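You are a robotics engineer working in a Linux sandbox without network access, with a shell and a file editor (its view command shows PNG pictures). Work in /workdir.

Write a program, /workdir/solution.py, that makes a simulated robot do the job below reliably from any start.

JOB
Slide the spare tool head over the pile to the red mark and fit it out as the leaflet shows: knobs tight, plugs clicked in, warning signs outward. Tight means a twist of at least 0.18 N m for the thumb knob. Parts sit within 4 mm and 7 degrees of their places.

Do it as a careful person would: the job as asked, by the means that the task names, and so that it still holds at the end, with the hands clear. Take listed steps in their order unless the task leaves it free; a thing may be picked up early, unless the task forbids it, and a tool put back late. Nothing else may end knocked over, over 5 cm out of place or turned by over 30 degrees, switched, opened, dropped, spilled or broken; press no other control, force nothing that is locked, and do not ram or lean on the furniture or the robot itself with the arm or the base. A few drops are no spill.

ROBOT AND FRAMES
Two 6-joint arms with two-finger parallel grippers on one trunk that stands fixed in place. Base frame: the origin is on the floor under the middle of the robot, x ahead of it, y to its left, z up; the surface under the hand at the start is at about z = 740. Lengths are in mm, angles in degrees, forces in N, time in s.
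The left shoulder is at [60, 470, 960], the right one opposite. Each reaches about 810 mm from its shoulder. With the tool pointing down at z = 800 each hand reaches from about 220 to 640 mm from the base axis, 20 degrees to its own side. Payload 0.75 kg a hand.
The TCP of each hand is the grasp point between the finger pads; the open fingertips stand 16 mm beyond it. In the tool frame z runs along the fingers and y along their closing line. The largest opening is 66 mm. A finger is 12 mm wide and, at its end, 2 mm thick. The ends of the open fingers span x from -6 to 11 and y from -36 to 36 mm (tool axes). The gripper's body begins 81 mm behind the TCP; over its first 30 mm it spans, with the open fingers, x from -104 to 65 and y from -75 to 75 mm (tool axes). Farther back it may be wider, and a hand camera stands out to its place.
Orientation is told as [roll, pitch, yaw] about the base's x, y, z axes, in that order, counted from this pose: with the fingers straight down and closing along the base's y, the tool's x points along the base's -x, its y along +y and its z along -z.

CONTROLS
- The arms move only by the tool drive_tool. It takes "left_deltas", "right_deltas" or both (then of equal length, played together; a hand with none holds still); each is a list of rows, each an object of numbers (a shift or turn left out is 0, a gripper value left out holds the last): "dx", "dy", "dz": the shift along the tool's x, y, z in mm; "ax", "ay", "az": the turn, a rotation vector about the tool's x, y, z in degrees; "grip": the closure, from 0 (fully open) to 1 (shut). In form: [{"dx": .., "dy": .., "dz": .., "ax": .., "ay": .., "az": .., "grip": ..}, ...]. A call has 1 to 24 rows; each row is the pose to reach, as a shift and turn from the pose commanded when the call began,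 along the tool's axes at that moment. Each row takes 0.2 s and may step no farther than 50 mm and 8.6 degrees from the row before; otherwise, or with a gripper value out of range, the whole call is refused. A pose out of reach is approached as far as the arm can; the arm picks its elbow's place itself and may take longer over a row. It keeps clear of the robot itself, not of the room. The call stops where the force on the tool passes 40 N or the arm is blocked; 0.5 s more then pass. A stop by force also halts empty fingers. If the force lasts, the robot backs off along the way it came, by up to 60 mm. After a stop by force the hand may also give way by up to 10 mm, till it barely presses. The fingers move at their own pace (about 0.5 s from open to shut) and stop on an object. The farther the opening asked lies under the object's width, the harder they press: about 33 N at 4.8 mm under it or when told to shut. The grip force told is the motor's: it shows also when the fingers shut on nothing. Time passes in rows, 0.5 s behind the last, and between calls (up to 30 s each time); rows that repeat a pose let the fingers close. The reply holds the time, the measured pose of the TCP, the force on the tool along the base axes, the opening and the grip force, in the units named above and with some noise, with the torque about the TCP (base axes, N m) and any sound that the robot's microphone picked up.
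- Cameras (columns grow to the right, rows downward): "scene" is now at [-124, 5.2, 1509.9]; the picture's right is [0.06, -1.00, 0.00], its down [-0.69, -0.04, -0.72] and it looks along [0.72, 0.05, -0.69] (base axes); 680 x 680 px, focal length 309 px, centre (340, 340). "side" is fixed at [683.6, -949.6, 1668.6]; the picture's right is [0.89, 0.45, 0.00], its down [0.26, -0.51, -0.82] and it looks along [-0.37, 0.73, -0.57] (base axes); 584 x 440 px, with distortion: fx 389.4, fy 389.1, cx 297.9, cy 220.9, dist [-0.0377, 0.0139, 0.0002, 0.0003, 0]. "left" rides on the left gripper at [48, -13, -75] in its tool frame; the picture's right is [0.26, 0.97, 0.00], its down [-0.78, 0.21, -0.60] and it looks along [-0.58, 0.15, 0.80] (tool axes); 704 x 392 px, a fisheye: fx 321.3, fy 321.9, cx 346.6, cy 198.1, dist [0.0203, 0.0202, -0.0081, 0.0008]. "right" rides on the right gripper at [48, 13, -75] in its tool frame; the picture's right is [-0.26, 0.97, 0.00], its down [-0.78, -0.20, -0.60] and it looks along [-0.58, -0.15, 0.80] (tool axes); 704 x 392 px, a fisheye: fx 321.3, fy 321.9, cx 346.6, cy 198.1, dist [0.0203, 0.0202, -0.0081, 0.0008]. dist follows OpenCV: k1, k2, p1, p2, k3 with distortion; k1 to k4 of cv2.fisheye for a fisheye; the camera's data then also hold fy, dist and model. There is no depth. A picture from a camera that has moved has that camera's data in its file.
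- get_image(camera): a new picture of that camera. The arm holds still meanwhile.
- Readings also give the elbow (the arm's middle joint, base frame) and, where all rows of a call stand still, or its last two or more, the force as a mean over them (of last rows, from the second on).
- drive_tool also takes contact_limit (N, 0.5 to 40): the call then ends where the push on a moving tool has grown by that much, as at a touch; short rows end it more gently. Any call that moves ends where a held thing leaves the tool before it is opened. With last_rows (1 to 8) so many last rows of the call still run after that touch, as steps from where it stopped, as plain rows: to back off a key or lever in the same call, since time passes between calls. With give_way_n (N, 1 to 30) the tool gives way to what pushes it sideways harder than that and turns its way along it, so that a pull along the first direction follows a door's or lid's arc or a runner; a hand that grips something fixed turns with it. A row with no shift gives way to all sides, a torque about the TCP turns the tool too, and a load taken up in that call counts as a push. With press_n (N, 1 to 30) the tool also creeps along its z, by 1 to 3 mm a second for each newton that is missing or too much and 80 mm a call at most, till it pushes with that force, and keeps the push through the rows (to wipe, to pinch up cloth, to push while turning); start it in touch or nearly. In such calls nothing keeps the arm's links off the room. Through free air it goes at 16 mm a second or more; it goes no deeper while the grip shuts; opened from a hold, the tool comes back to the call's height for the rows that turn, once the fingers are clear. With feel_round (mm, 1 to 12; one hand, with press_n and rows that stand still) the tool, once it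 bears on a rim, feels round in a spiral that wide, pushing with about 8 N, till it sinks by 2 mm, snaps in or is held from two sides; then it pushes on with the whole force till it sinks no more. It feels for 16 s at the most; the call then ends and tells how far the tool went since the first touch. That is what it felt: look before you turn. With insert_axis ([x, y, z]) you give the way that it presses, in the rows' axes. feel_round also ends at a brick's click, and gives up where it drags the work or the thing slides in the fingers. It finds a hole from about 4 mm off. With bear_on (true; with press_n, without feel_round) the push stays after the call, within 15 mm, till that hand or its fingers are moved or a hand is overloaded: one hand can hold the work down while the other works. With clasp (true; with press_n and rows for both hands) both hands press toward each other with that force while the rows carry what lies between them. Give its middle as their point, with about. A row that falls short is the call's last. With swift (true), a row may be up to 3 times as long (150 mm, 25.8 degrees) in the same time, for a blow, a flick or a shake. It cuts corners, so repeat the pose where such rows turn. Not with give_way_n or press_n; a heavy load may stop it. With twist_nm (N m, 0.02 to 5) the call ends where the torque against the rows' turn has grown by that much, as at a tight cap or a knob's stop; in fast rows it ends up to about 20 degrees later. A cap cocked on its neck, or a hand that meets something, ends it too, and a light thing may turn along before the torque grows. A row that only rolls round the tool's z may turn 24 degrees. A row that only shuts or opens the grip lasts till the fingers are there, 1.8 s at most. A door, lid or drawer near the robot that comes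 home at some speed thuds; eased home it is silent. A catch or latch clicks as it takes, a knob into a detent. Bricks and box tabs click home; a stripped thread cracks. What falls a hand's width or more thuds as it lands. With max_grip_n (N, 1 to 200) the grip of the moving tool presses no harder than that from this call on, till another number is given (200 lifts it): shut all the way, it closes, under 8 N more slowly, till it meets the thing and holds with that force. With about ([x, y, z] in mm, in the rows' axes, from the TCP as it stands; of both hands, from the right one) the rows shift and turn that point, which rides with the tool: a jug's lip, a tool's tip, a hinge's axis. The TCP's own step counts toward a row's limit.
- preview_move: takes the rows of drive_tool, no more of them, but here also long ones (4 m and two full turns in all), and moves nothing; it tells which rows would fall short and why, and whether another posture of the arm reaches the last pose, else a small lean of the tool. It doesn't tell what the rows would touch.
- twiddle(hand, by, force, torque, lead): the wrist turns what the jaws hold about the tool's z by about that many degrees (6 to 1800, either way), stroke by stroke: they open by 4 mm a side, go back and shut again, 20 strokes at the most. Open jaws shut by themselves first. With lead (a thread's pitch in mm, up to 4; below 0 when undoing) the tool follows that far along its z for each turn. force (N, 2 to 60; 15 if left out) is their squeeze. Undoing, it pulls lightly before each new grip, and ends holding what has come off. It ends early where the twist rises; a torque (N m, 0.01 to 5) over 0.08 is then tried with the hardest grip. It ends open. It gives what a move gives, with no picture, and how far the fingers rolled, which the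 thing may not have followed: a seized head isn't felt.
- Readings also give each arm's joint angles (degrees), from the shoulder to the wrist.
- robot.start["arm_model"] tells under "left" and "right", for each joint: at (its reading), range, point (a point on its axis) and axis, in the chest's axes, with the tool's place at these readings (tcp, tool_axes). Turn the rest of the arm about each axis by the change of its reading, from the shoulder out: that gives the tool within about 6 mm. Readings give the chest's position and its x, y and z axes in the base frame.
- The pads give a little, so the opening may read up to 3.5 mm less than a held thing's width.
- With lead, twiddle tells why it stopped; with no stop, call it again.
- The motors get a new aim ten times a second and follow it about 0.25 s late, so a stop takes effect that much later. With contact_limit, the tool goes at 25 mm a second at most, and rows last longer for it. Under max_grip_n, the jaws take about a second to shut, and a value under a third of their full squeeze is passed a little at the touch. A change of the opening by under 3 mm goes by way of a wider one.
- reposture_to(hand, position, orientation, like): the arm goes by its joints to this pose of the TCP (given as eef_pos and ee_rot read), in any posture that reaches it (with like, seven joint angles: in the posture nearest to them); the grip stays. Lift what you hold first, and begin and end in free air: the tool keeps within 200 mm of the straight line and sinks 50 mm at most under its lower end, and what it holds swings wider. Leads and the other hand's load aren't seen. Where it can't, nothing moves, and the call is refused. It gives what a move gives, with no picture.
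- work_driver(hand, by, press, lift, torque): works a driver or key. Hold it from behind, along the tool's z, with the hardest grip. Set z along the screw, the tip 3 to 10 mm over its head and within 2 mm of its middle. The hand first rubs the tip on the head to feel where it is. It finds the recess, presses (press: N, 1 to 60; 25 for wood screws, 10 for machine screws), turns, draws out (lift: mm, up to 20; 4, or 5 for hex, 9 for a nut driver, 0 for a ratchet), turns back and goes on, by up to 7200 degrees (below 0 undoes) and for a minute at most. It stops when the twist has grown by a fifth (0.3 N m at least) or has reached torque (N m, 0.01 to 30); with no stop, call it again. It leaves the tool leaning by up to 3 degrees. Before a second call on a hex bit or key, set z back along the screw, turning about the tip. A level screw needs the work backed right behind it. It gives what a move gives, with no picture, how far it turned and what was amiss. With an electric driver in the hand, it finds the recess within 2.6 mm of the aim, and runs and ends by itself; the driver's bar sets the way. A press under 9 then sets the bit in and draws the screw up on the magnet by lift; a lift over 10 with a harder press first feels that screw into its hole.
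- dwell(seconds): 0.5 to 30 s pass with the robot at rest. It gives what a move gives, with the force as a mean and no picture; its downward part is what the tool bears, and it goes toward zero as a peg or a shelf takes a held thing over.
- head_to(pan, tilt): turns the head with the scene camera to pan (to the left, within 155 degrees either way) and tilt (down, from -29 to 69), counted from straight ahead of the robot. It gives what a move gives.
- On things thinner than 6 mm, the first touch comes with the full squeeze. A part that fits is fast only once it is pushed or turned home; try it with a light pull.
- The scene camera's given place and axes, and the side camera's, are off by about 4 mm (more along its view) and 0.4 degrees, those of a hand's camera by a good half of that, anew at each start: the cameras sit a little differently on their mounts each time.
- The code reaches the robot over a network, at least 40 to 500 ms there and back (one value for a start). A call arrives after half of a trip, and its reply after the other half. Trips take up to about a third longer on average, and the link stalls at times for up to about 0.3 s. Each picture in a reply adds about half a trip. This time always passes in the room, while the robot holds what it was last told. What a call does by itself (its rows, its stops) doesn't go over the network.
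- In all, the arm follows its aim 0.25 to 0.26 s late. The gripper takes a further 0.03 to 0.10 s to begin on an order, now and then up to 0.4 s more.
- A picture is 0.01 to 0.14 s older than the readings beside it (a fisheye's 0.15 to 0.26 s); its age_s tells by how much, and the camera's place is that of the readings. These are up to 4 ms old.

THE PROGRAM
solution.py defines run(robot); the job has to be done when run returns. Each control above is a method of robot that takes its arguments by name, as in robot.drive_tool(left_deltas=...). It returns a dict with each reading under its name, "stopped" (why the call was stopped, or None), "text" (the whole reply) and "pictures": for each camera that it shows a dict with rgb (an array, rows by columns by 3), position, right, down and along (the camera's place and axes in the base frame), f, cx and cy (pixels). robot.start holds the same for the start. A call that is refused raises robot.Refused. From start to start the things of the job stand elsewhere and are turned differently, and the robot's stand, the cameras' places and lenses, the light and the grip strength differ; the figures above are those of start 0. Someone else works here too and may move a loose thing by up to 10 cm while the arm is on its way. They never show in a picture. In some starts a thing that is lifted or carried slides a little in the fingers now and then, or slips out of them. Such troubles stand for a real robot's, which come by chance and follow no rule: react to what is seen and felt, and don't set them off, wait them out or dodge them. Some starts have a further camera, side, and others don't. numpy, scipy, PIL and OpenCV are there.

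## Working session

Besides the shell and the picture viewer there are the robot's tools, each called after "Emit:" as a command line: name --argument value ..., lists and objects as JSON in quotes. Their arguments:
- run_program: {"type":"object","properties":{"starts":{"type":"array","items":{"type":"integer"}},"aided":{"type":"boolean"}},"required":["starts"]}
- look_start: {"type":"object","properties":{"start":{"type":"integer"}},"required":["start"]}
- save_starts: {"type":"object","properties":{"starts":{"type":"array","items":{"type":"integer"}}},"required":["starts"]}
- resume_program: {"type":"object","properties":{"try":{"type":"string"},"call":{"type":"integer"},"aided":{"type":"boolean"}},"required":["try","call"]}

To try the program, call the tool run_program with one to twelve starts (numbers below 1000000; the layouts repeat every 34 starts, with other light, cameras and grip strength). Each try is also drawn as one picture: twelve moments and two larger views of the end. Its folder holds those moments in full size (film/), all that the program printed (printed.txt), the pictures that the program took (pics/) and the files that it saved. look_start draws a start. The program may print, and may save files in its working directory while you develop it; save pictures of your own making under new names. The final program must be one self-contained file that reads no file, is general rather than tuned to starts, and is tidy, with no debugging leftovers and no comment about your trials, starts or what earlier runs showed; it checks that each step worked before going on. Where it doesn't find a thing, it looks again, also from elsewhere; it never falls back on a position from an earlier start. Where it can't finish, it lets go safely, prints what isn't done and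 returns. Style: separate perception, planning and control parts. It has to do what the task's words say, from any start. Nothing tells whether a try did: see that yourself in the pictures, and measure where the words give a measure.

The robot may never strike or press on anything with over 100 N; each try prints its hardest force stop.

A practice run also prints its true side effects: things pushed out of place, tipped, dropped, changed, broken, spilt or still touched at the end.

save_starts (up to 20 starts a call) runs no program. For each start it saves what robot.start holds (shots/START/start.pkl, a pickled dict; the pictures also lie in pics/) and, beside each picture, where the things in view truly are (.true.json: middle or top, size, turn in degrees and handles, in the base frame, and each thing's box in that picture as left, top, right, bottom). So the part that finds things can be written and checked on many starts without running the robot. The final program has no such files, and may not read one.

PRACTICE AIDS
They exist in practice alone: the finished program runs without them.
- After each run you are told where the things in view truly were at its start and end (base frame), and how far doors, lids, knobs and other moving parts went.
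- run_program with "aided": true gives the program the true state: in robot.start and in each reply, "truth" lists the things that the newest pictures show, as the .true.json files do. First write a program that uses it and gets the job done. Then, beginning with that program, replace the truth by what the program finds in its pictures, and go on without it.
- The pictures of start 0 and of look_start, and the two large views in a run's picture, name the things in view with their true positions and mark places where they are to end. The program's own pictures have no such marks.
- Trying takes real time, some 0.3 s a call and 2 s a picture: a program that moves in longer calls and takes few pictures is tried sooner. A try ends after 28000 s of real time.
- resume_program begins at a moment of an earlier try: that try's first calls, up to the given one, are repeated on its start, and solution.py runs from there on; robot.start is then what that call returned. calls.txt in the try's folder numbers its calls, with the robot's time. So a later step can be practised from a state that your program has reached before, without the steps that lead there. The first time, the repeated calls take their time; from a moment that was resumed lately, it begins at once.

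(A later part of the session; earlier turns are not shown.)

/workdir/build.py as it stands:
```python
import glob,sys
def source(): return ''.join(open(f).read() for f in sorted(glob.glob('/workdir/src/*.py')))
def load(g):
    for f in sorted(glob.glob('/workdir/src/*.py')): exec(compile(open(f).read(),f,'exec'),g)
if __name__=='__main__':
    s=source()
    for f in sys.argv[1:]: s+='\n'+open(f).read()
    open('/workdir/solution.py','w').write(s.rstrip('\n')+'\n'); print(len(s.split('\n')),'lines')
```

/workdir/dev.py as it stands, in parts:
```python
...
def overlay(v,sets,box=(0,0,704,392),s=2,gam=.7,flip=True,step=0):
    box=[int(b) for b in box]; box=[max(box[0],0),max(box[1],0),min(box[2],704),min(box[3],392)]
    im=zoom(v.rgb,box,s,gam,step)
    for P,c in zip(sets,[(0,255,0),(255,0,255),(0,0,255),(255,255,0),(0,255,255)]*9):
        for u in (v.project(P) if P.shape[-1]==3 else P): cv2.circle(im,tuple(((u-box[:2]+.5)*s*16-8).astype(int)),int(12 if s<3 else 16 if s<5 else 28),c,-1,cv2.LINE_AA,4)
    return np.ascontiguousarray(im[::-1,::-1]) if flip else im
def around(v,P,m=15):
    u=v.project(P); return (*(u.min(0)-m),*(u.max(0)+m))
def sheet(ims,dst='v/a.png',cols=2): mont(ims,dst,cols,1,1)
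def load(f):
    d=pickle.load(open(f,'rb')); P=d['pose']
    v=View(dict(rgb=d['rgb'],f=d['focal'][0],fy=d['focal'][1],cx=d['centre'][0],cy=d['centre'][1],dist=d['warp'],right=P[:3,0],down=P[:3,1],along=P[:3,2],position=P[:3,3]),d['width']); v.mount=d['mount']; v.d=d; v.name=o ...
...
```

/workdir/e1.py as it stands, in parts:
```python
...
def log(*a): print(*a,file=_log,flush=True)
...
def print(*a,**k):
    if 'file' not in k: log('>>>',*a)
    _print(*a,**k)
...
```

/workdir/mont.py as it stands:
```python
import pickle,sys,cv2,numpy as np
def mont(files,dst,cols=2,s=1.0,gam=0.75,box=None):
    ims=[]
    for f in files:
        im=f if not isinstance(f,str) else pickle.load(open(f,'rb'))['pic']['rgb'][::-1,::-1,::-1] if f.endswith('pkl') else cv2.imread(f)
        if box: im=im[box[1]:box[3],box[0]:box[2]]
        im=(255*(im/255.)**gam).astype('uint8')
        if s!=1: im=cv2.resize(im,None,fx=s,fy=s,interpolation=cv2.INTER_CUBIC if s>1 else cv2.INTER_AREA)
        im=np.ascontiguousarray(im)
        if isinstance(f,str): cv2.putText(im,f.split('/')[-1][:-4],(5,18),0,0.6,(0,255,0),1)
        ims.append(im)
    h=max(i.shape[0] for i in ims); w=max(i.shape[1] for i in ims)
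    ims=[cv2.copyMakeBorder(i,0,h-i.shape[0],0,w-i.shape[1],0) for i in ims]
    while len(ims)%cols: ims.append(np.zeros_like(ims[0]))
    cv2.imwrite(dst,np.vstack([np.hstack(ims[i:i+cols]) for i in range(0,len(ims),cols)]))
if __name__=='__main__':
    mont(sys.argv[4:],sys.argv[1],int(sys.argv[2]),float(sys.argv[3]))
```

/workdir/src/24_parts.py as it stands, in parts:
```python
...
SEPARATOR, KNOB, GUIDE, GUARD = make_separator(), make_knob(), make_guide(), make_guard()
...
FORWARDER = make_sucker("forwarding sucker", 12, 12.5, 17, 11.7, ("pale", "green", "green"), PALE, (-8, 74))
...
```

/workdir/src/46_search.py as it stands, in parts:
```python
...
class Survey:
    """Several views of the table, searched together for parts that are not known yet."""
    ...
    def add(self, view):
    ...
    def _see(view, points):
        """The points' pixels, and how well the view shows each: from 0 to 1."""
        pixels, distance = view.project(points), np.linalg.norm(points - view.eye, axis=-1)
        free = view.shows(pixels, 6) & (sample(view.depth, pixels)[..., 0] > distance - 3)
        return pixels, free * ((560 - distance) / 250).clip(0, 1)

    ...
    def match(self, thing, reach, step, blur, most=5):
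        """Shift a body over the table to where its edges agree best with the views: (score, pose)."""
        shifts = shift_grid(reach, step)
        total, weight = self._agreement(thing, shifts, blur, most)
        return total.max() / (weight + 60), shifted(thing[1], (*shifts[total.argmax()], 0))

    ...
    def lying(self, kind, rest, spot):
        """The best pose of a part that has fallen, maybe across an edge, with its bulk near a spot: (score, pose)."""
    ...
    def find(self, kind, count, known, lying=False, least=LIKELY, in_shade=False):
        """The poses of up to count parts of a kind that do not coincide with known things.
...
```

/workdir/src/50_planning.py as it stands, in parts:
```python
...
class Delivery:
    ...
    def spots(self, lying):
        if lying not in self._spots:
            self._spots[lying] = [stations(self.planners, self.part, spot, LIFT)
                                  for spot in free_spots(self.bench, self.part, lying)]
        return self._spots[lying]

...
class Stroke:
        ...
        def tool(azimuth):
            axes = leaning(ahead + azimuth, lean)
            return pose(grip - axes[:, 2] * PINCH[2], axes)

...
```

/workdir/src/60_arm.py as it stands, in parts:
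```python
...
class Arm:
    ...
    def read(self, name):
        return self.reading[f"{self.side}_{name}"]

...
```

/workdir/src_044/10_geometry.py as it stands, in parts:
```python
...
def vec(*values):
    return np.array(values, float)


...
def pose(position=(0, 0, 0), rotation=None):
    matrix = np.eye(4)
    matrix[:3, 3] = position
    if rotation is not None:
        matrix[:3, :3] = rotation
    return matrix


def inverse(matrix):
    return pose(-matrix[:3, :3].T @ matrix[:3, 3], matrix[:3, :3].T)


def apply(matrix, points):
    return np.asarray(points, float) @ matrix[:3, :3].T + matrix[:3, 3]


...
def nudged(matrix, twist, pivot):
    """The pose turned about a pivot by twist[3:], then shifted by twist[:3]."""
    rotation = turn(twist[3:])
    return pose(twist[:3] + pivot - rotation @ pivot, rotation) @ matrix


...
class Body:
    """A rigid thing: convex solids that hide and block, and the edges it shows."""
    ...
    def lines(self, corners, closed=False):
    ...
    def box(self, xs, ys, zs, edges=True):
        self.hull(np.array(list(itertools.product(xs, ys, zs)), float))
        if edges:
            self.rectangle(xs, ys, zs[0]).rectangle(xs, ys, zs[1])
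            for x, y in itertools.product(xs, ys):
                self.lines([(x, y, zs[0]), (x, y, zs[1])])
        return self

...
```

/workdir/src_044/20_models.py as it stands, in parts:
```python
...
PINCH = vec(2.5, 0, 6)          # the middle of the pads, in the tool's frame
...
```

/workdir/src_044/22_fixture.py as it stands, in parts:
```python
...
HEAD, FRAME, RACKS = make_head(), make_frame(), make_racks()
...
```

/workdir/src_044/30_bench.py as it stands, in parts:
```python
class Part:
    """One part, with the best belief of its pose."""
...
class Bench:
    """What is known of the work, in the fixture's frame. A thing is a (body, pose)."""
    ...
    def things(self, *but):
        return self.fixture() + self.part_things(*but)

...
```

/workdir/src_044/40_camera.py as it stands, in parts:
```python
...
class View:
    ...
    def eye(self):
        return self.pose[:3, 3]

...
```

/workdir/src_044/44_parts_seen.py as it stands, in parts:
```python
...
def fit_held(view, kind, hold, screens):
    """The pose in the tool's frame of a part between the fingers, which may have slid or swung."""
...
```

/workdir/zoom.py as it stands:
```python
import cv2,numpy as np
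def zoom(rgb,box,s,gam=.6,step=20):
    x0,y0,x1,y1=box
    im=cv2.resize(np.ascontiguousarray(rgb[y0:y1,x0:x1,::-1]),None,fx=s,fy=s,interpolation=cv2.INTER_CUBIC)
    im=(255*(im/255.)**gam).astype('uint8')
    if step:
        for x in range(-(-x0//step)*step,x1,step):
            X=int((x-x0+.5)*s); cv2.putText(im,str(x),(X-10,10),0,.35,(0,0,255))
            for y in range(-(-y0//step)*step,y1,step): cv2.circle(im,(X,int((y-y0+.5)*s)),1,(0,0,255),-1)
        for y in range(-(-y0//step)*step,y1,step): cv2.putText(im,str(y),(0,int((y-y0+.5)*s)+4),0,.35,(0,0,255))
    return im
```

```bash
cd /workdir; cat > t3.py <<'E'
from dev import *
import re
def contacts():
  for d in sorted(glob.glob('runs/03[0-2]*')+glob.glob('runs/04[3-6]*')):
    L=open(d+'/log.txt').read().split('\n'); k=None; c=0
    for i,l in enumerate(L):
        if l.startswith('== '): w=l.split(); k=w[1]; g=' '.join(w[6:9]); c=0
        m=re.match(r'\s+\[(\d+)\] held',l)
        if m and k=='sg' and 'tip to' in L[i-1] and L[i-2].startswith('   settle'):
            c+=1
            if c<=6: yield d,int(m[1]),g
def guard(t=2.0,step=.3,hw=44.8,h=47.7):
    b=Body(3.0).box((-t,t),(-hw,hw),(0,h))
    for side in (1,-1): b.lines([(-t-.1,side*y,z) for y,z in ((6,15.8),(32,15.8),(32,43.7),(6,43.7))],True)
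    b.step=step
    if step:
        for y,z in itertools.product((-hw,hw),(0,h)): b.lines([(-1.4,y,z),(1.4,y,z)])
    return b
if __name__=='__main__':
  bodies=[guard(step=0),guard()]
  for d,n,g in contacts():
    v=load(glob.glob(f'{d}/cap/{n:03d}_*')[0]); H=v.d.get('head',-40); out=[]
    for b in bodies:
        GUARD.body=b; hold=inverse(v.tool)@v.d['where']
        for _ in range(2): hold,f=fit_held(v,GUARD,hold,[(HEAD,pose((0,H,0)))])
        T=apply(v.tool@hold,[(0,-44.8,0),(0,44.8,0)])-(-36,H,100)
        out.append(f"x {T[0,0]:5.1f} {T[1,0]:5.1f} y {T[:,1].mean():5.1f} z {T[0,2]:5.1f} {T[1,2]:5.1f} s {f.support:.2f} {f.count:3d}")
    print(d[5:].ljust(12),n,g[:3],' | '.join(out))
E
python t3.py
```

```text
030_start10  129 24  x   0.6  -0.0 y   0.5 z   7.7   8.0 s 0.87 100 | x   0.7  -0.2 y   1.3 z   7.2  10.0 s 0.82 109
030_start15  131 21  x   0.5   0.1 y   0.7 z   6.1   6.0 s 0.87  90 | x   0.5   0.1 y   0.7 z   6.1   5.9 s 0.87  99
031_start13  133 24  x   0.4   0.1 y  -1.3 z   9.5   9.3 s 0.82 104 | x   0.4   0.1 y  -0.8 z   9.0  10.4 s 0.76 112
031_start18  126 24  x   0.3  -0.2 y   0.4 z   3.3   4.9 s 0.78  93 | x   0.3  -0.2 y   0.3 z   3.4   4.8 s 0.79 102
031_start3   147 33  x   1.6   1.5 y   0.3 z  14.9  14.5 s 0.66 112 | x   1.6   1.5 y   0.0 z  15.1  14.5 s 0.66 120
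031_start3   149 33  x   2.9   3.7 y   6.0 z  13.8  14.5 s 0.74 111 | x   2.8   3.8 y   4.2 z  14.8  14.7 s 0.66 116
031_start3   151 33  x   2.4   3.0 y   5.9 z  13.7  13.8 s 0.78 111 | x   2.3   3.1 y   4.3 z  14.7  14.6 s 0.68 117
031_start3   153 33  x   1.7   2.3 y   6.9 z  13.3  14.5 s 0.72 113 | x   1.4   2.3 y   5.4 z  14.4  14.8 s 0.66 116
031_start3   155 33  x   0.6   1.6 y   3.3 z  14.1  14.9 s 0.66 109 | x   0.6   1.6 y   3.3 z  14.1  15.0 s 0.65 118
031_start3   157 33  x   0.5   1.4 y   3.9 z  11.4  13.5 s 0.71 117 | x   0.5   1.4 y   3.8 z  11.5  13.5 s 0.69 125
031_start5   136 30  x  -0.4  -0.6 y   1.3 z   4.7   4.8 s 0.87 107 | x  -0.5  -0.6 y   1.1 z   4.9   4.8 s 0.84 116
031_start8   144 21  x  -0.2   0.1 y  -1.6 z  10.1   6.9 s 0.78  91 | x   0.3   0.4 y   1.0 z   5.1   6.2 s 0.72  95
032_start1   133 9 3 x   0.6   1.2 y   7.2 z   9.1  14.3 s 0.81 113 | x   0.8   1.0 y   9.2 z   7.4  15.7 s 0.76 121
032_start1   136 9 3 x  -1.0   0.0 y  -1.7 z  13.2   6.5 s 0.74 112 | x  -0.5  -0.2 y   1.0 z  10.6   7.8 s 0.77 120
032_start1   139 9 3 x   1.2   2.4 y   2.3 z  14.1  13.9 s 0.75 121 | x   1.2   2.4 y   2.2 z  14.1  13.8 s 0.71 130
032_start1   141 9 3 x   0.7   2.4 y   2.6 z  13.3  13.8 s 0.75 120 | x   0.7   2.4 y   2.6 z  13.2  13.8 s 0.70 129
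032_start1   144 9 3 x   0.4  -0.1 y  -0.8 z   7.0   5.9 s 0.73 117 | x   0.4  -0.1 y  -0.9 z   7.0   6.0 s 0.67 126
032_start14  138 11  x   0.1   0.0 y   0.6 z   5.4   5.1 s 0.72 111 | x   0.1   0.3 y  -1.1 z   6.3   4.8 s 0.64 117
032_start2   152 9 3 x  -0.7  -1.2 y  -2.9 z  14.7   7.7 s 0.76 107 | x  -0.7  -1.1 y  -3.4 z  15.0   6.6 s 0.72 117
032_start2   155 9 3 x  -0.2   0.2 y  -0.5 z   9.2  10.1 s 0.73 110 | x  -0.2   0.2 y  -0.4 z   9.1  10.4 s 0.70 119
032_start6   126 8 2 x   0.5   0.2 y   0.9 z   5.9   8.0 s 0.81 106 | x   0.5   0.2 y   0.9 z   5.9   8.0 s 0.80 115
032_start8   137 8 2 x  -0.9  -0.0 y  -1.9 z   9.9   8.8 s 0.79  98 | x  -1.3  -0.1 y  -2.4 z  10.6  10.6 s 0.72 104
043_start0   74 169 x  -0.8  -0.9 y  -0.2 z   3.3   4.9 s 0.79  63 | x  -0.8  -0.9 y  -0.2 z   3.2   4.7 s 0.81  72
043_start0   77 169 x  -0.8  -1.0 y   3.4 z   6.9  14.9 s 0.84  62 | x  -0.7  -1.0 y   2.9 z   7.1  13.6 s 0.80  71
043_start0   82 169 x  -0.7  -0.3 y   1.0 z   5.3   7.8 s 0.80  62 | x  -0.7  -0.3 y   0.9 z   5.2   7.5 s 0.80  71
043_start0   84 169 x  -0.3  -0.1 y   1.8 z   3.4   5.9 s 0.77  61 | x  -0.3  -0.1 y   1.8 z   3.5   5.9 s 0.79  70
043_start11  95 175 x  -0.3  -0.5 y   0.5 z   3.4   5.1 s 0.79  62 | x  -0.2  -0.7 y   0.2 z   5.1   4.7 s 0.77  67
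043_start4   121 175 x  -0.4   0.8 y   1.6 z   4.9  11.1 s 0.79  54 | x  -0.5   0.8 y   1.7 z   4.7  11.1 s 0.76  63
043_start7   94 172 x   1.3  -0.2 y   3.8 z   5.4   8.0 s 0.87  42 | x   1.3  -0.2 y   3.7 z   5.3   8.0 s 0.85  52
044_start0   215 172 x  -0.3  -0.8 y   1.7 z   7.5  10.6 s 0.85  67 | x  -0.3  -0.8 y   1.7 z   7.5  10.6 s 0.80  76
044_start12  75 53  x   2.1   1.3 y   0.1 z  12.1  13.3 s 0.79  93 | x   1.5   1.2 y  -3.0 z  13.9  13.4 s 0.83  96
044_start12  78 53  x   1.0   0.7 y   3.3 z  11.1  13.8 s 0.77  93 | x   1.0   0.7 y   3.3 z  11.1  13.9 s 0.75  98
044_start12  80 53  x   2.7   3.0 y   0.6 z  12.0  14.4 s 0.75  94 | x   2.0   2.8 y  -2.7 z  13.9  14.8 s 0.77  96
044_start12  82 53  x   2.3   2.6 y   0.9 z  11.9  14.6 s 0.78  95 | x   2.3   2.6 y   0.9 z  11.9  14.6 s 0.74 100
044_start12  84 53  x   0.9   1.2 y   1.8 z  12.0  15.0 s 0.72  92 | x   0.9   1.2 y   1.7 z  12.0  15.0 s 0.69  97
044_start12  86 53  x  -0.1  -0.2 y   2.8 z  11.4  14.3 s 0.73  87 | x  -0.8   0.1 y  -0.5 z  13.4  13.4 s 0.80  89
044_start12  155 181 x   0.1  -0.0 y  -2.2 z  12.3   8.7 s 0.79  82 | x  -0.3  -0.2 y  -3.8 z  14.1   9.0 s 0.81  92
044_start12  160 181 x  -1.0  -0.5 y   0.5 z  13.5  13.5 s 0.81  69 | x  -1.0  -0.5 y   0.5 z  13.5  13.5 s 0.81  69
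044_start12  163 181 x   0.1  -0.7 y  -0.4 z  13.5  12.8 s 0.73  64 | x   0.1  -0.7 y  -0.4 z  13.5  12.8 s 0.73  64
044_start12  167 181 x   0.3  -0.8 y   2.6 z   4.8   7.1 s 0.67  46 | x   0.3  -0.8 y   2.6 z   4.8   7.1 s 0.67  46
044_start4   93 179 x   0.4   0.9 y  -0.7 z  12.8  10.8 s 0.74  92 | x   0.4   1.1 y  -2.0 z  12.7   9.9 s 0.71 102
044_start4   96 179 x  -0.1   0.5 y  -0.4 z  12.0  10.9 s 0.75  89 | x  -0.1   0.5 y  -0.6 z  12.1  11.0 s 0.75  86
044_start4   98 179 x   0.8   1.9 y  -1.5 z  12.8  10.8 s 0.74  95 | x   0.8   1.9 y  -1.4 z  12.9  10.8 s 0.70 104
044_start4   101 179 x   2.9   2.4 y  -2.2 z  16.0  10.7 s 0.66  97 | x   3.0   1.7 y   1.8 z  14.8  14.1 s 0.78  92
044_start4   103 179 x  -1.2  -1.0 y  -0.2 z  14.9  10.6 s 0.74  91 | x  -1.2  -1.7 y   3.5 z  14.9  14.0 s 0.81  87
044_start4   106 179 x  -0.8  -0.3 y  -1.5 z  12.1  10.6 s 0.74  91 | x  -0.7  -0.9 y   2.2 z  11.7  14.5 s 0.78  84
044_start4   179 173 x   0.0   1.0 y  -2.7 z  11.4   7.4 s 0.73  77 | x   0.0   1.0 y  -2.7 z  11.1   7.3 s 0.69  87
044_start7   88 172 x   0.5   0.5 y   3.0 z   8.0   7.6 s 0.91  53 | x   0.5   0.5 y   3.0 z   8.0   7.6 s 0.78  62
046_start10  84 172 x   0.1  -0.8 y   0.4 z  10.9   3.2 s 0.84  55 | x   0.2  -0.5 y   0.2 z  10.8  -1.2 s 0.86  60
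046_start10  87 172 x   0.6  -0.8 y   1.7 z   7.2  11.1 s 0.88  44 | x  -0.2  -0.4 y  -1.8 z  14.1   8.7 s 0.88  60
046_start10  90 172 x  -1.1  -1.6 y   0.3 z   5.8   6.4 s 0.87  46 | x  -1.8  -1.4 y  -4.1 z  13.6   2.2 s 0.86  56
046_start10  108 172 x   1.0  -0.5 y   2.9 z   8.1   5.5 s 0.86  62 | x   1.0  -0.4 y   2.9 z   8.1   5.1 s 0.85  70
046_start12  213 173 x   0.1  -0.2 y  -0.2 z  11.7   8.4 s 0.78  83 | x  -0.5  -0.5 y  -3.1 z  14.0   9.4 s 0.84  86
046_start13  86 172 x   1.1  -0.4 y   1.9 z  10.2  12.9 s 0.82  52 | x   1.1  -0.3 y   1.5 z  10.7  12.0 s 0.77  62
046_start13  89 172 x   1.4   0.3 y   1.3 z  10.6  12.0 s 0.80  55 | x   1.1   0.7 y  -0.2 z  12.8   8.4 s 0.79  60
046_start13  99 8 1 x   0.2   0.3 y   0.3 z   9.3  10.1 s 0.86 107 | x   0.2   0.3 y   0.3 z   9.3  10.1 s 0.82 116
```

```bash
cd /workdir; cat > t4.py <<'E'
from t3 import *
rng=np.random.default_rng(0)
def hovers():
  for d in sorted(glob.glob('runs/03[0-2]*')+glob.glob('runs/04[3-6]*')):
    L=open(d+'/log.txt').read().split('\n'); k=None; c=0
    for i,l in enumerate(L):
        if l.startswith('== '): w=l.split(); k=w[1]; g=' '.join(w[6:9]); c=0
        m=re.match(r'\s+\[(\d+)\] held',l)
        if m and k=='sg' and L[i+1].startswith('   settle'):
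            c+=1
            if c<=2: yield d,int(m[1]),g
if __name__=='__main__':
  bodies=[guard(step=0),guard(step=.3),guard(step=.14)]; S=[]
  for d,n,g in hovers():
    v=load(glob.glob(f'{d}/cap/{n:03d}_*')[0]); H=v.d.get('head',-40); out=[]; h0=inverse(v.tool)@v.d['where']
    P=[nudged(h0,rng.normal(size=6)*(1.5,.2,1.5,.3,2,.3),PINCH) for _ in range(6)]; s=[]
    for b in bodies:
        GUARD.body=b; R=[]
        for hold in P:
            hold,f=fit_held(v,GUARD,hold,[(HEAD,pose((0,H,0)))]); T=apply(v.tool@hold,[(0,-44.8,0),(0,44.8,0)])-apply(v.d['where'],[(0,-44.8,0),(0,44.8,0)])
            R.append((T[:,0].mean(),T[:,1].mean(),T[:,2].mean(),T[1,2]-T[0,2],f.support))
        R=np.array(R); out.append('y %5.1f±%.1f z %5.1f±%.1f r±%.1f s%.2f'%(R[:,1].mean(),R[:,1].std(),R[:,2].mean(),R[:,2].std(),R[:,3].std(),R[:,4].mean())); s.append(R.std(0))
    S.append(s); print(d[5:].ljust(12),str(n).ljust(3),g[:3],' | '.join(out))
  print(np.sqrt((np.array(S)**2).mean(0)))
E
time python t4.py
```

```text
030_start10  127 24  y  -0.0±0.9 z  -1.0±0.3 r±2.1 s0.81 | y  -0.1±0.6 z  -1.0±0.4 r±1.0 s0.81 | y   0.1±0.5 z  -1.2±0.3 r±0.5 s0.79
030_start10  128 24  y   1.3±0.4 z  -1.9±0.4 r±1.1 s0.80 | y   0.8±0.4 z  -1.9±0.4 r±0.9 s0.78 | y   0.3±0.9 z  -1.4±1.0 r±0.9 s0.74
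030_start15  129 21  y   0.1±0.7 z  -1.3±0.8 r±1.2 s0.88 | y   0.3±0.9 z  -1.1±0.7 r±1.9 s0.85 | y   0.3±1.0 z  -1.1±0.7 r±1.9 s0.85
030_start15  130 21  y   0.6±0.2 z  -1.2±0.5 r±0.8 s0.89 | y   0.8±0.6 z  -0.9±0.4 r±1.4 s0.89 | y   1.1±0.5 z  -0.9±0.3 r±1.1 s0.88
031_start13  131 24  y  -0.3±0.9 z  -0.2±1.1 r±0.9 s0.81 | y  -0.4±1.0 z  -0.2±1.2 r±1.2 s0.78 | y  -0.6±0.8 z  -0.2±1.4 r±0.8 s0.74
031_start13  132 24  y   0.6±0.6 z  -1.4±0.3 r±0.6 s0.79 | y   0.6±0.5 z  -1.4±0.3 r±0.5 s0.77 | y   0.6±0.5 z  -1.4±0.3 r±0.5 s0.76
031_start18  124 24  y   1.2±0.8 z  -1.7±0.4 r±1.3 s0.79 | y   1.6±1.2 z  -0.9±1.3 r±1.8 s0.80 | y   1.6±1.2 z  -1.3±0.7 r±1.8 s0.79
031_start18  125 24  y   0.3±1.0 z  -0.9±0.8 r±0.9 s0.79 | y   1.1±0.8 z  -1.2±0.7 r±0.8 s0.80 | y   0.7±0.6 z  -1.1±0.6 r±0.2 s0.78
031_start3   145 33  y  -0.0±0.2 z  -0.2±1.6 r±0.3 s0.67 | y  -0.7±0.8 z  -0.7±0.3 r±0.5 s0.66 | y  -0.5±0.7 z  -0.8±0.3 r±1.1 s0.65
031_start3   146 33  y  -0.3±0.4 z  -0.7±0.2 r±0.4 s0.70 | y  -0.3±0.8 z  -0.4±0.2 r±1.4 s0.64 | y  -0.6±0.8 z  -0.5±0.4 r±0.8 s0.65
031_start5   134 30  y  -0.1±0.2 z  -0.8±0.1 r±0.1 s0.81 | y  -0.2±0.2 z  -0.8±0.1 r±0.1 s0.78 | y   0.1±0.5 z  -0.8±0.2 r±0.2 s0.76
031_start5   135 30  y   0.4±0.7 z  -0.9±0.3 r±0.9 s0.81 | y   0.9±1.0 z  -1.1±0.4 r±0.4 s0.80 | y   0.3±3.0 z  -0.4±2.3 r±3.5 s0.75
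031_start8   142 21  y  -1.7±0.7 z   1.0±1.2 r±1.2 s0.76 | y  -1.6±0.7 z   1.8±1.5 r±0.7 s0.76 | y  -1.2±1.0 z   1.2±1.6 r±1.3 s0.77
031_start8   143 21  y  -2.0±0.2 z   1.7±0.3 r±0.2 s0.79 | y  -1.2±1.0 z   1.2±2.1 r±1.1 s0.75 | y  -1.2±1.0 z   1.2±2.0 r±1.1 s0.75
032_start1   132 9 3 y   1.0±0.7 z  -1.3±0.5 r±0.6 s0.79 | y   0.8±0.6 z  -1.2±0.5 r±0.9 s0.74 | y   0.7±1.0 z  -0.9±0.6 r±1.3 s0.69
032_start1   135 9 3 y  -0.6±2.1 z  -0.7±1.3 r±1.8 s0.78 | y  -1.3±1.8 z  -0.4±1.2 r±1.7 s0.72 | y  -1.7±1.4 z  -0.1±0.9 r±1.6 s0.67
032_start14  137 11  y   0.7±0.3 z  -0.9±0.1 r±0.4 s0.71 | y   0.6±0.4 z  -0.9±0.1 r±0.6 s0.67 | y   0.4±0.2 z  -0.9±0.0 r±0.4 s0.67
032_start2   151 9 3 y  -1.7±0.7 z   0.8±0.5 r±1.3 s0.78 | y  -1.6±0.7 z   1.1±0.6 r±1.0 s0.73 | y  -2.0±0.8 z   1.0±0.7 r±1.9 s0.68
032_start2   154 9 3 y  -0.8±0.5 z  -0.1±0.4 r±1.0 s0.69 | y  -1.0±0.7 z   0.1±0.4 r±1.1 s0.66 | y  -1.3±1.4 z   0.1±0.5 r±1.9 s0.60
032_start6   125 8 2 y   1.2±0.1 z  -2.0±0.3 r±0.4 s0.81 | y   1.5±0.4 z  -1.8±0.4 r±1.2 s0.79 | y   1.5±0.4 z  -1.8±0.5 r±1.2 s0.77
032_start8   136 8 2 y  -1.4±0.2 z   1.4±0.2 r±0.2 s0.79 | y  -0.9±1.1 z   1.0±0.7 r±1.6 s0.77 | y  -0.8±1.0 z   1.0±0.7 r±1.5 s0.75
043_start0   73  169 y   0.1±0.3 z  -0.8±0.6 r±0.2 s0.81 | y   0.2±0.4 z  -1.0±1.0 r±0.3 s0.83 | y   0.2±0.5 z  -0.9±1.3 r±0.3 s0.86
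043_start0   76  169 y   0.7±0.2 z  -2.0±0.3 r±0.4 s0.82 | y   0.4±0.0 z  -1.8±0.2 r±0.0 s0.79 | y   0.4±0.1 z  -2.0±0.3 r±0.0 s0.81
043_start11  94  175 y  -0.4±0.7 z  -2.7±0.3 r±1.2 s0.87 | y  -0.8±0.7 z  -2.6±0.7 r±0.8 s0.89 | y  -0.6±0.5 z  -2.4±0.4 r±0.5 s0.89
043_start4   120 175 y   1.2±0.7 z  -4.0±0.3 r±1.1 s0.86 | y   1.1±0.8 z  -4.0±0.2 r±1.8 s0.81 | y   0.2±1.3 z  -4.0±0.2 r±2.2 s0.79
043_start4   123 175 y   2.2±0.5 z  -3.6±0.3 r±0.8 s0.84 | y   2.2±0.5 z  -3.6±0.3 r±0.8 s0.80 | y   2.1±0.8 z  -3.7±0.4 r±0.7 s0.79
043_start7   93  172 y   1.4±0.6 z  -0.7±0.7 r±1.5 s0.88 | y   1.0±0.4 z   0.2±0.9 r±2.0 s0.74 | y   0.3±0.8 z  -1.7±2.0 r±2.1 s0.59
044_start0   214 172 y   1.0±1.0 z   0.6±0.5 r±2.8 s0.78 | y  -1.5±0.5 z  -0.4±1.4 r±1.7 s0.80 | y  -1.4±0.6 z  -0.7±1.7 r±2.0 s0.77
044_start12  74  53  y   0.6±0.4 z  -0.4±0.2 r±0.1 s0.78 | y  -1.1±1.6 z   0.3±0.7 r±0.6 s0.79 | y  -2.8±0.0 z   0.9±0.1 r±0.1 s0.82
044_start12  77  53  y   0.2±0.8 z  -0.1±0.3 r±0.2 s0.77 | y  -0.7±2.0 z   0.2±0.6 r±1.2 s0.77 | y  -3.0±1.7 z   1.0±0.6 r±0.7 s0.81
044_start12  154 181 y   0.2±0.5 z  -0.1±0.3 r±0.2 s0.76 | y  -2.2±1.6 z   1.0±0.6 r±1.1 s0.77 | y  -3.0±0.6 z   1.2±0.3 r±0.4 s0.79
044_start12  159 181 y  -0.3±0.6 z   0.2±0.3 r±0.2 s0.74 | y  -0.1±0.4 z  -0.0±0.1 r±0.2 s0.75 | y  -0.1±0.4 z  -0.0±0.1 r±0.3 s0.76
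044_start4   92  179 y  -1.1±1.3 z  -0.4±0.5 r±0.7 s0.72 | y   0.5±2.0 z   0.3±0.9 r±2.1 s0.74 | y   2.4±0.4 z   1.2±0.3 r±0.6 s0.77
044_start4   95  179 y  -0.3±0.8 z  -0.1±0.4 r±1.1 s0.73 | y   1.7±0.9 z   0.6±0.6 r±1.1 s0.76 | y   2.0±0.8 z   0.9±0.5 r±1.1 s0.77
044_start4   178 173 y  -0.8±1.3 z  -0.3±0.7 r±1.9 s0.77 | y   1.2±0.1 z  -0.2±0.5 r±0.8 s0.80 | y   1.2±0.2 z  -0.2±0.7 r±1.1 s0.80
044_start7   87  172 y  -0.1±0.8 z  -0.3±1.2 r±1.6 s0.86 | y  -2.1±1.6 z  -0.7±1.2 r±4.0 s0.73 | y  -4.2±0.4 z  -0.8±1.5 r±1.3 s0.71
046_start10  83  172 y  -0.3±0.9 z  -0.3±1.1 r±1.7 s0.88 | y  -2.2±0.3 z  -2.4±0.9 r±0.6 s0.78 | y  -2.2±0.3 z  -2.4±0.9 r±0.6 s0.74
046_start10  86  172 y   0.1±1.4 z   0.1±1.6 r±3.2 s0.82 | y  -1.9±2.3 z   0.3±1.3 r±5.4 s0.77 | y  -4.1±1.7 z   0.2±2.0 r±4.5 s0.78
046_start10  107 172 y  -0.3±0.4 z   0.1±1.0 r±1.4 s0.79 | y  -1.8±0.3 z  -1.3±0.7 r±0.6 s0.80 | y  -1.8±0.3 z  -1.3±0.7 r±0.6 s0.80
046_start12  212 173 y   0.1±0.3 z  -0.1±0.2 r±0.2 s0.74 | y  -3.8±0.0 z   1.8±0.1 r±0.1 s0.81 | y  -3.8±0.0 z   1.8±0.1 r±0.1 s0.83
046_start13  85  172 y   0.1±0.6 z   0.4±1.0 r±0.8 s0.83 | y  -0.4±0.8 z   0.4±0.8 r±1.5 s0.74 | y  -0.1±0.4 z   0.0±0.8 r±0.5 s0.69
046_start13  88  172 y  -0.4±0.5 z   0.1±1.2 r±1.0 s0.81 | y  -1.8±0.4 z  -2.0±1.1 r±2.0 s0.76 | y  -2.0±0.4 z  -1.9±1.1 r±1.7 s0.72
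046_start13  98  8 1 y   0.1±0.2 z   0.1±0.3 r±0.9 s0.80 | y   0.3±0.2 z   0.2±0.3 r±0.9 s0.75 | y   0.4±0.2 z   0.2±0.2 r±0.9 s0.72
[[0.09 0.74 0.71 1.19 0.02]
 [0.1  0.97 0.8  1.53 0.02]
 [0.12 0.92 0.95 1.43 0.03]]
real	0m30.338s
user	0m30.776s
sys	0m0.128s
```

```bash
cd /workdir; cat src/46_search.py src/30_bench.py; cat s9.py | head -30
```

```text
# =============================================================================
# Perception: finding the fixture, the leaflet and the parts
# =============================================================================

def red_spots(view):
    """The middles of the largest red patches, as pixels."""
    red, green, blue = np.moveaxis(view.tone, -1, 0)
    mask = (red - np.maximum(green, blue) > 0.5) & (green - blue < 0.25)
    _, _, sizes, middles = cv2.connectedComponentsWithStats(mask.astype(np.uint8))
    areas = sizes[1:, cv2.CC_STAT_AREA]
    return [middles[1 + i] for i in np.argsort(-areas)[:3] if areas[i] > 80]


def find_fixture(view, calibration, joints, yaw):
    """Start a calibration by the head's red handle, with the fixture turned by about yaw."""
    for pixel in red_spots(view):
        calibration.start_from(np.eye(4))
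        view.pose = calibration.camera(joints)
        handle = view.on_level(pixel, TABLE_TOP + HANDLE[2])
        calibration.start_from(pose(HANDLE) @ inverse(pose(handle, rot_z(yaw))))
        view.pose = calibration.camera(joints)
        fit = fit_camera(view, Bench(calibration.base).fixture(), [], calibration.doubt(joints))
        if fit and fit.count > 200:
            calibration.learn(joints, view.pose, fit.covariance)
            return True
    return False


def best(options):
    """Of some (score, pose), the one with the highest score."""
    return max(options, key=lambda option: option[0])


def shift_grid(reach, step):
    steps = np.arange(-reach, reach + 0.1, step)
    return np.stack(np.meshgrid(steps, steps), -1).reshape(-1, 2)


def closeness(points, point, spread):
    """1 for points right over or under a point, falling to 0 farther away."""
    return np.exp(-0.5 * (np.linalg.norm((points - point)[..., :2], axis=-1) / spread) ** 2)


class Survey:
    """Several views of the table, searched together for parts that are not known yet."""

    SPACING, LIKELY, SURE = 4.0, 0.27, 0.45
    TO_TINT = np.float32([[1 / 3, 1 / 3, 1 / 3], [1, -1, 0], [0.5, 0.5, -1]])

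    def __init__(self, bench, lost=()):
        """lost: the parts to be found anew, as last believed. The search is closest about the first."""
        self.bench, self.views = bench, []
        self.ground, self.lost = bench.ground(self.SPACING), lost
        self.odds = 1 + 5 * closeness(self.ground, lost[0].middle, 120) if lost else 1.0

    def add(self, view):
        view.depth = depth_image(view, self.bench.things() + view.fingers())
        table = self.ground[::5, ::5].reshape(-1, 3)
        pixels, weights = self._see(view, table[(table[:, 2] == 0) & (table[:, 0] < 150)])
        if (weights > 0).sum() > 10:
            view.table_tone = np.median(sample(view.tone, pixels[weights > 0]), 0)
            view.thrift()
            self.views.append(view)

    @staticmethod
    def _see(view, points):
        """The points' pixels, and how well the view shows each: from 0 to 1."""
        pixels, distance = view.project(points), np.linalg.norm(points - view.eye, axis=-1)
        free = view.shows(pixels, 6) & (sample(view.depth, pixels)[..., 0] > distance - 3)
        return pixels, free * ((560 - distance) / 250).clip(0, 1)

    def spots(self, kind, height, broad=False):
        """Points at a height over the ground at which the views agree on a patch of the kind's colour."""
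        points, total, weight = self.ground + height * UP, 0.0, 0.3
        surround, blur = ((181, 181), 4.5) if broad else ((61, 61), 1.0)
        for view in self.views:
            pixels, weights = self._see(view, points)
            tint = (view.tone - view.table_tone) @ self.TO_TINT.T
            likeness = np.exp(-0.5 * (((tint - kind.tint[0]) / kind.tint[1]) ** 2).sum(2)).astype(np.float32)
            patch = cv2.GaussianBlur(likeness, (0, 0), 2.5) - 0.8 * cv2.blur(likeness, surround)
            total, weight = total + weights * sample(patch, pixels)[..., 0], weight + weights
        score = cv2.GaussianBlur(total / weight, (0, 0), blur) * self.odds
        peaks = (score == cv2.dilate(score, np.ones((9, 9)))) & (score > 0.05)
        return points[peaks][np.argsort(-score[peaks])]

    def _agreement(self, thing, shifts, blur, most):
        """For each shift of a body, the weight of its edges that the best views bear out; and that of all they show."""
        outline = apply(thing[1], thing[0].corners[::max(1, len(thing[0].corners) // 12)])
        total, weight = np.zeros(len(shifts)), 0.0
        for view in sorted(self.views, key=lambda view: -self._see(view, outline)[1].sum())[:most]:
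            points, tangents = visible_edges(view, [thing])
            weights = self._see(view, points)[1] if len(points) else np.zeros(0)
            if weights.any():
                points, tangents, weights = (array[weights > 0] for array in (points, tangents, weights))
                pixels, normals = edge_normals(view, points, tangents)
                flow = np.stack([view.project(points + axis) - pixels for axis in np.eye(3)[:2]])
                total += edge_agreement(view, pixels + np.tensordot(shifts, flow, 1), normals, blur) @ weights
                weight += weights.sum()
        return total, weight

    def match(self, thing, reach, step, blur, most=5):
        """Shift a body over the table to where its edges agree best with the views: (score, pose)."""
        shifts = shift_grid(reach, step)
        total, weight = self._agreement(thing, shifts, blur, most)
        return total.max() / (weight + 60), shifted(thing[1], (*shifts[total.argmax()], 0))

    def lacks(self, thing):
        """Whether the views show a thing's place well, and do not show it there."""
        total, weight = self._agreement(thing, shift_grid(3, 1), 1.2, 5)
        return weight > 70 and total.max() < 0.22 * weight

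    def standing(self, kind, spot):
        """The best pose of a part that stands with its bulk near a spot: (score, pose)."""
        def turned(where, yaw):
            where = nudged(where, vec(0, 0, 0, 0, 0, yaw), apply(where, kind.bulk))
            return kind.body, shifted(where, self.bench.depth(kind, where) * UP)

        where = pose(spot - kind.bulk)
        if kind.round:
            return self.match((kind.body, self.match((kind.body, where), 10, 2, 1.5)[1]), 2, 0.5, 0.8)
        _, where = best(self.match(turned(where, yaw), 14, 2, 2.0, 3) for yaw in range(0, 360, 15))
        _, where = best(self.match(turned(where, yaw), 3, 1, 1.2) for yaw in (-10, -5, 0, 5, 10))
        return best(self.match(turned(where, yaw), 1.5, 0.5, 0.8) for yaw in (-2, 0, 2))

    def lying(self, kind, rest, spot):
        """The best pose of a part that has fallen, maybe across an edge, with its bulk near a spot: (score, pose)."""
        def resting(where, yaw):
            flat = pose(rotation=rot_z(heading(where[:3, :3] @ rest[0, :3]) + yaw)) @ rest
            flat = shifted(flat, apply(where, kind.bulk) - apply(flat, kind.bulk))
            return kind.body, self.bench.settled(kind, flat, 45)

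        def above_ground(where):
            skin = apply(where, kind.skin)
            return (self.bench.grounded(skin) - skin)[:, 2].max() < 2

        where = shifted(rest, spot - apply(rest, kind.bulk))
        _, where = best(self.match(resting(where, yaw), 16, 2, 2.0, 3) for yaw in range(0, 360, 15))
        score, where = best(self.match(resting(where, yaw), 6, 1, 1.2) for yaw in (-10, -5, 0, 5, 10))
        for size in (2, 2, 1) if score > self.LIKELY / 2 else ():
            for twist in np.diag([0, 0, 1, 2, 2, 2])[2:]:
                others = [nudged(where, k * twist, apply(where, kind.bulk)) for k in (-size, size)]
                score, where = best(self.match((kind.body, other), 1.5 * size, 0.5 * size, 0.4 + 0.4 * size)
                                    for other in [where, *filter(above_ground, others)])
        return score, where

    def signs(self, where):
        """How much the views speak for, or against, the guard's signs being where this pose has them."""
        evidence = 0.0
        for view in self.views:
            facing = unit(where[:3, 3] - view.eye) @ where[:3, 0]
            patches = [self._see(view, apply(where, points)) for points in (SIGNS, MARGIN)]
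            if facing > 0 and all(weights.any() for _, weights in patches):
                sign, bare = (np.average(sample(view.tone, pixels).mean(1), weights=weights)
                              for pixels, weights in patches)
                evidence += facing * patches[0][1].mean() * (sign - bare - 0.3)
        return evidence

    def leaflet(self):
        """The leaflet's pose, behind the fixture, or None."""
        _, where = best(self.match((LEAFLET, pose((x, y, 0), rot_z(yaw))), 20, 4, 2.5, 4)
                        for x in (140, 180, 220) for y in (-140, -100, -60, -20) for yaw in range(-16, 17, 4))
        for reach, step, blur, yaws in ((8, 2, 2.0, (-3, -1.5, 0, 1.5, 3)), (2, 1, 1.0, (-1, -0.5, 0, 0.5, 1))):
            score, where = best(self.match((LEAFLET, where @ pose(rotation=rot_z(yaw))), reach, step, blur, 8)
                                for yaw in yaws)
        return where if score > 0.15 else None

    def find(self, kind, count, known, lying=False, least=LIKELY, in_shade=False):
        """The poses of up to count parts of a kind that do not coincide with known things.

        in_shade: the lane behind the frame, where colours tell little, is searched by edges alone.
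        """
        def vacant(points, things):
            return all(body.distance(apply(inverse(where), points)).min() > 3 for body, where in things)

        def chosen(bar):
            things = []
            for score, where in sorted(options, key=lambda option: -option[0]):
                if score > bar and vacant(apply(where, [kind.bulk, kind.middle]), things + others):
                    things.append((kind.body, where))
            return [where for _, where in things[:count]]

        others = [thing for thing in known if thing[0] is not RACKS]
        options = [self.match((kind.body, slot), 3, 0.5, 0.8) for slot in kind.slots if not lying]
        for rest in kind.rests[::-1] if kind.topples and self.lost else kind.rests[1:] if lying else kind.rests[:1]:
            height, fallen = apply(rest, kind.bulk)[2], rest[2, 2] < 0.9
            spots = (spot for spot in self.spots(kind, height, fallen and kind.topples) if vacant([spot], known))
            spots = list(itertools.islice(spots, 12 if fallen else 30 if kind.round else 6))
            if in_shade and kind.round and not fallen:
                spots += [vec(x, y - TRAVEL / 2, height) for x in range(LANE_XS[0] + 20, LANE_XS[1], 20)
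                          for y in range(-LANE_END, LANE_END, 20)]
            deceptive = fallen and kind is SEPARATOR        # its two ends look alike
            for spot in spots:
                if len(chosen(self.SURE + 0.2 * deceptive)) < count:
                    options.append(self.lying(kind, rest, spot) if fallen else self.standing(kind, spot))
            if deceptive and options:
                options.append(self.lying(kind, rest, apply(best(options)[1], 2 * kind.middle - kind.bulk)))
        if kind is GUARD:
            return [max(where @ GUARD_FLIPS, key=self.signs) for where in chosen(least)]
        return chosen(least)


class Part:
    """One part, with the best belief of its pose."""

    def __init__(self, kind, where):
        self.kind, self.pose = kind, where
        self.seat = None            # the number of its place, once it is fitted
        self.fast = False           # whether it has clicked in, or been turned tight
        self.mishaps = {side: np.zeros(len(kind.grasps)) for side in SIDES}     # by hand and grasp

    @property
    def thing(self):
        return self.kind.body, self.pose

    @property
    def middle(self):
        return apply(self.pose, self.kind.middle)

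    @property
    def upright(self):
        return bool(self.pose[2, 2] > 0.97)

    @property
    def shows_yaw(self):
        return bool(not self.kind.round or abs(self.pose[2, 2]) < 0.97)


class Bench:
    """What is known of the work, in the fixture's frame. A thing is a (body, pose)."""

    def __init__(self, base):
        self.base = base            # the robot's base
        self.head = np.eye(4)
        self.leaflet = LEAFLET_ROOM, np.eye(4)
        self.parts = []

    def fixture(self):
        return [(HEAD, self.head), (FRAME, np.eye(4)), (RACKS, np.eye(4))]

    def part_things(self, *but):
        return [part.thing for part in self.parts if part not in but]

    def things(self, *but):
        return self.fixture() + self.part_things(*but)

    def grounded(self, points):
        """The points, moved onto what a loose part can rest on there: the table, the racks and the like."""
        points = points * (1, 1, 0)
        for body, where in self.fixture():
            for corners in body.hull_corners[:2]:
                low, high = apply(where, [corners.min(0), corners.max(0)])
                points[((points > low) & (points < high))[..., :2].all(-1) & (points[..., 2] < high[2]), 2] = high[2]
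        return points

    def depth(self, kind, where):
        """How far a part's foot is under the ground about it, as in a hole or a slot."""
        skin = apply(where, kind.skin)
        foot = skin[skin[:, 2] < skin[:, 2].min() + 0.2].mean(0, keepdims=True)
        return (self.grounded(foot) - foot)[0, 2]

    def settled(self, kind, where, steepest):
        """The pose, lowered and tilted by up to some angle, at which a part rests on the ground."""
        skin, ahead = apply(where, kind.skin), heading(where[:3, 2])
        centre = skin.mean(0)
        tilts = [0 * UP]
        if np.ptp(self.grounded(skin)[:, 2]) > 0:
            tilts += [angle * rot_z(ahead + aside)[:, 0]
                      for angle in range(5, steepest + 1, 5) for aside in range(0, 360, 45)]
        points = (skin - centre) @ Rotation.from_rotvec(tilts, degrees=True).as_matrix().swapaxes(1, 2) + centre
        lifts = (self.grounded(points) - points)[..., 2].max(1)
        least = (lifts + 0.03 * np.linalg.norm(tilts, axis=1)).argmin()
        return nudged(where, np.r_[lifts[least] * UP, tilts[least]], centre)

    def ground(self, spacing):
        x, y = np.meshgrid(np.arange(*TABLE_XS, spacing), np.arange(*TABLE_YS, spacing), indexing="ij")
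        return self.grounded(np.stack([x, y, 0.0 * x], -1))

    def move_head(self, distance):
        """The head has moved along its rails, and the fitted parts with it."""
        self.head = shifted(self.head, (0, distance, 0))
        for part in self.parts:
            if part.seat is not None:
                part.pose = shifted(part.pose, (0, distance, 0))

    @property
    def head_miss(self):
        """What the head has to move along y to stand at the mark."""
        return -TRAVEL - self.head[1, 3]

    def seat(self, kind, number):
        return self.head @ kind.seats[number]

    def loose(self, kind):
        return [part for part in self.parts if part.kind is kind and part.seat is None]

    def missing(self, kind):
        return len(kind.seats) - sum(part.kind is kind for part in self.parts)

    def free_seats(self, kind):
        taken = [part.seat for part in self.parts if part.kind is kind]
        return [number for number in range(len(kind.seats)) if number not in taken]
from s5 import *
run='044_start0'
for lo,hi,t in ((58,60,(-140,-190)),(63,65,(-136,-232)),(68,70,(-136,-238)),(73,75,(-149,-235)),(78,80,(-150,-218)),(83,85,(-154,-193)),(167,169,(-213,-194)),(172,174,None)):
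    B,_,P=data(run,0); B.head=pose((0,-40,0)); B.parts=[p for p in P if p.kind is not GUARD and not (p.kind is SEPARATOR and p.middle[0]>50)]
    V=[load(f) for f in sorted(glob.glob(f'runs/{run}/cap/*sv*.pkl')) if lo<=int(f[-10:-7])<=hi]
    S=Survey(B,[Part(SEPARATOR,pose((-100,-150,0)))])
    for v in V: S.add(v)
    t0=time.time(); r=S.find(SEPARATOR,1,B.things(),True,.42); print(lo,t,[(apply(w,(0,0,34)).round(),'up',np.round(w[2,:3],1),round(heading(w[:3,2])),round(S.match((SEPARATOR.body,w),0,1,.8)[0],2)) for w in r],round(time.time()-t0,1))
```

```bash
cd /workdir; cat > t5.py <<'E'
from dev import *
run='046_start12'
B=Bench(pose((-588.8,-68.5,-738.6))); B.head=pose((0,-40,0))
V=[load(f) for f in sorted(glob.glob(f'runs/{run}/cap/*sv*.pkl')) if 167<=int(f[-10:-7])<=187]
S=Survey(B,[Part(FORWARDER,pose((116,346,40)))])
T=vec(132,411,10)
for i,v in enumerate(V):
    S.add(v); px,w=S._see(v,T[None]); print(v.name,v.eye.round(),px.round(),w.round(2),v.d['fit'])
    if i%3==2:
        r=S.find(FORWARDER,1,B.things(),True,.2); print([(apply(w,FORWARDER.middle).round(),round(S.match((FORWARDER.body,w),0,1,.8)[0],2)) for w in r], S.spots(FORWARDER,12)[:4].round())
E
python t5.py
```

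```text
167_sv [ 18. 489. 249.] [[423. 168.]] [1.] 0.5389285683631897
168_sv [-151.  379.  249.] [[445. 281.]] [0.75] 0.5459418296813965
169_sv [ 97. 236. 250.] [[297. 217.]] [1.] 0.45003804564476013
[] [[148. 394.  12.]
 [ -8. 158.  22.]
 [200. 158.  12.]
 [  8. 186.  12.]]
170_sv [-149.  154.  252.] [[343. 344.]] [0.43] 0.643815279006958
171_sv [-323.  268.  251.] [[557. 158.]] [0.1] 0.6855509877204895
172_sv [-322.  -63.  253.] [[555. 279.]] [0.] 0.7528970241546631
[] [[148. 394.  12.]
 [-24. 166.  22.]
 [ 32. 142.  58.]
 [200. 158.  12.]]
173_sv [-150. -286.  244.] [[765. 201.]] [0.] 0.6426676511764526
174_sv [-150. -511.  248.] [[311. 449.]] [0.] 0.7248868942260742
175_sv [ 102. -358.  243.] [[182. 228.]] [0.] 0.662876307964325
[] [[148. 394.  12.]
 [-24. 166.  22.]
 [ 32. 142.  58.]
 [200. 158.  12.]]
176_sv [-68. 268. 333.] [[457. 193.]] [0.] 0.6861390471458435
177_sv [ 99. 151. 247.] [[251. 276.]] [0.83] 0.5071150660514832
178_sv [-322.  491.  248.] [[417. 262.]] [0.17] 0.5715720057487488
[(array([141., 404.,  16.]), np.float64(0.21))] [[148. 398.  12.]
 [ 32. 142.  58.]
 [-24. 170.  22.]
 [ 84. 186.  12.]]
179_sv [-68. 492. 333.] [[458. 166.]] [0.] 0.6379924416542053
180_sv [137. 322. 191.] [[-25.   8.]] [0.] None
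181_sv [-231.   43.  323.] [[578. 264.]] [0.] 0.7302804589271545
[(array([141., 404.,  16.]), np.float64(0.21))] [[148. 398.  12.]
 [ 40. 138.  58.]
 [ 88. 150.  22.]
 [-24. 174.  22.]]
182_sv [-318. -398.  247.] [[573. 279.]] [0.] 0.7065941095352173
183_sv [  22. -507.  245.] [[378. 448.]] [0.] 0.7716861367225647
184_sv [-320. -180.  248.] [[687. 181.]] [0.] 0.744695782661438
[(array([141., 404.,  16.]), np.float64(0.21))] [[148. 398.  12.]
 [ 40. 138.  58.]
 [ 88. 150.  22.]
 [-24. 174.  22.]]
185_sv [-318. -625.  251.] [[585. 289.]] [0.] 0.7417304515838623
186_sv [ 100. -274.  184.] [[383. 214.]] [0.] 0.599622368812561
187_sv [ -67. -175.  240.] [[ 817. -101.]] [0.] 0.6999439001083374
[(array([141., 404.,  16.]), np.float64(0.21))] [[148. 398.  12.]
 [ 40. 138.  58.]
 [ 88. 150.  22.]
 [-24. 174.  22.]]
```

```bash
cd /workdir; cat > t6.py <<'E'
from dev import *
run='046_start12'
ims=[]
for n in (167,169,177,168):
    v=load(glob.glob(f'runs/{run}/cap/{n:03d}*')[0]); box=around(v,np.array([[132,411,10.]]),70)
    rest=FORWARDER.rests[1]
    ims.append(overlay(v,[np.array([[132,411,10.],[148,394,12]])],box,s=3))
sheet(ims,cols=4)
B=Bench(pose((-588.8,-68.5,-738.6))); B.head=pose((0,-40,0))
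V=[load(f) for f in sorted(glob.glob(f'runs/{run}/cap/*sv*.pkl')) if 167<=int(f[-10:-7])<=187]
S=Survey(B,[Part(FORWARDER,pose((116,346,40)))])
for v in V: S.add(v)
for sp in ((148,398,12),(138,402,12),(132,411,12)):
    s,w=S.lying(FORWARDER,FORWARDER.rests[1],vec(*sp)); print(s,apply(w,[(0,0,0),FORWARDER.bulk,(0,0,73)]).round())
E
python t6.py
```

```text
0.39976026403717385 [[151. 371.  12.]
 [139. 414.  15.]
 [131. 441.  18.]]
0.39976026403717385 [[151. 371.  12.]
 [139. 414.  15.]
 [131. 441.  18.]]
0.39976026403717385 [[151. 371.  12.]
 [139. 414.  15.]
 [131. 441.  18.]]
```

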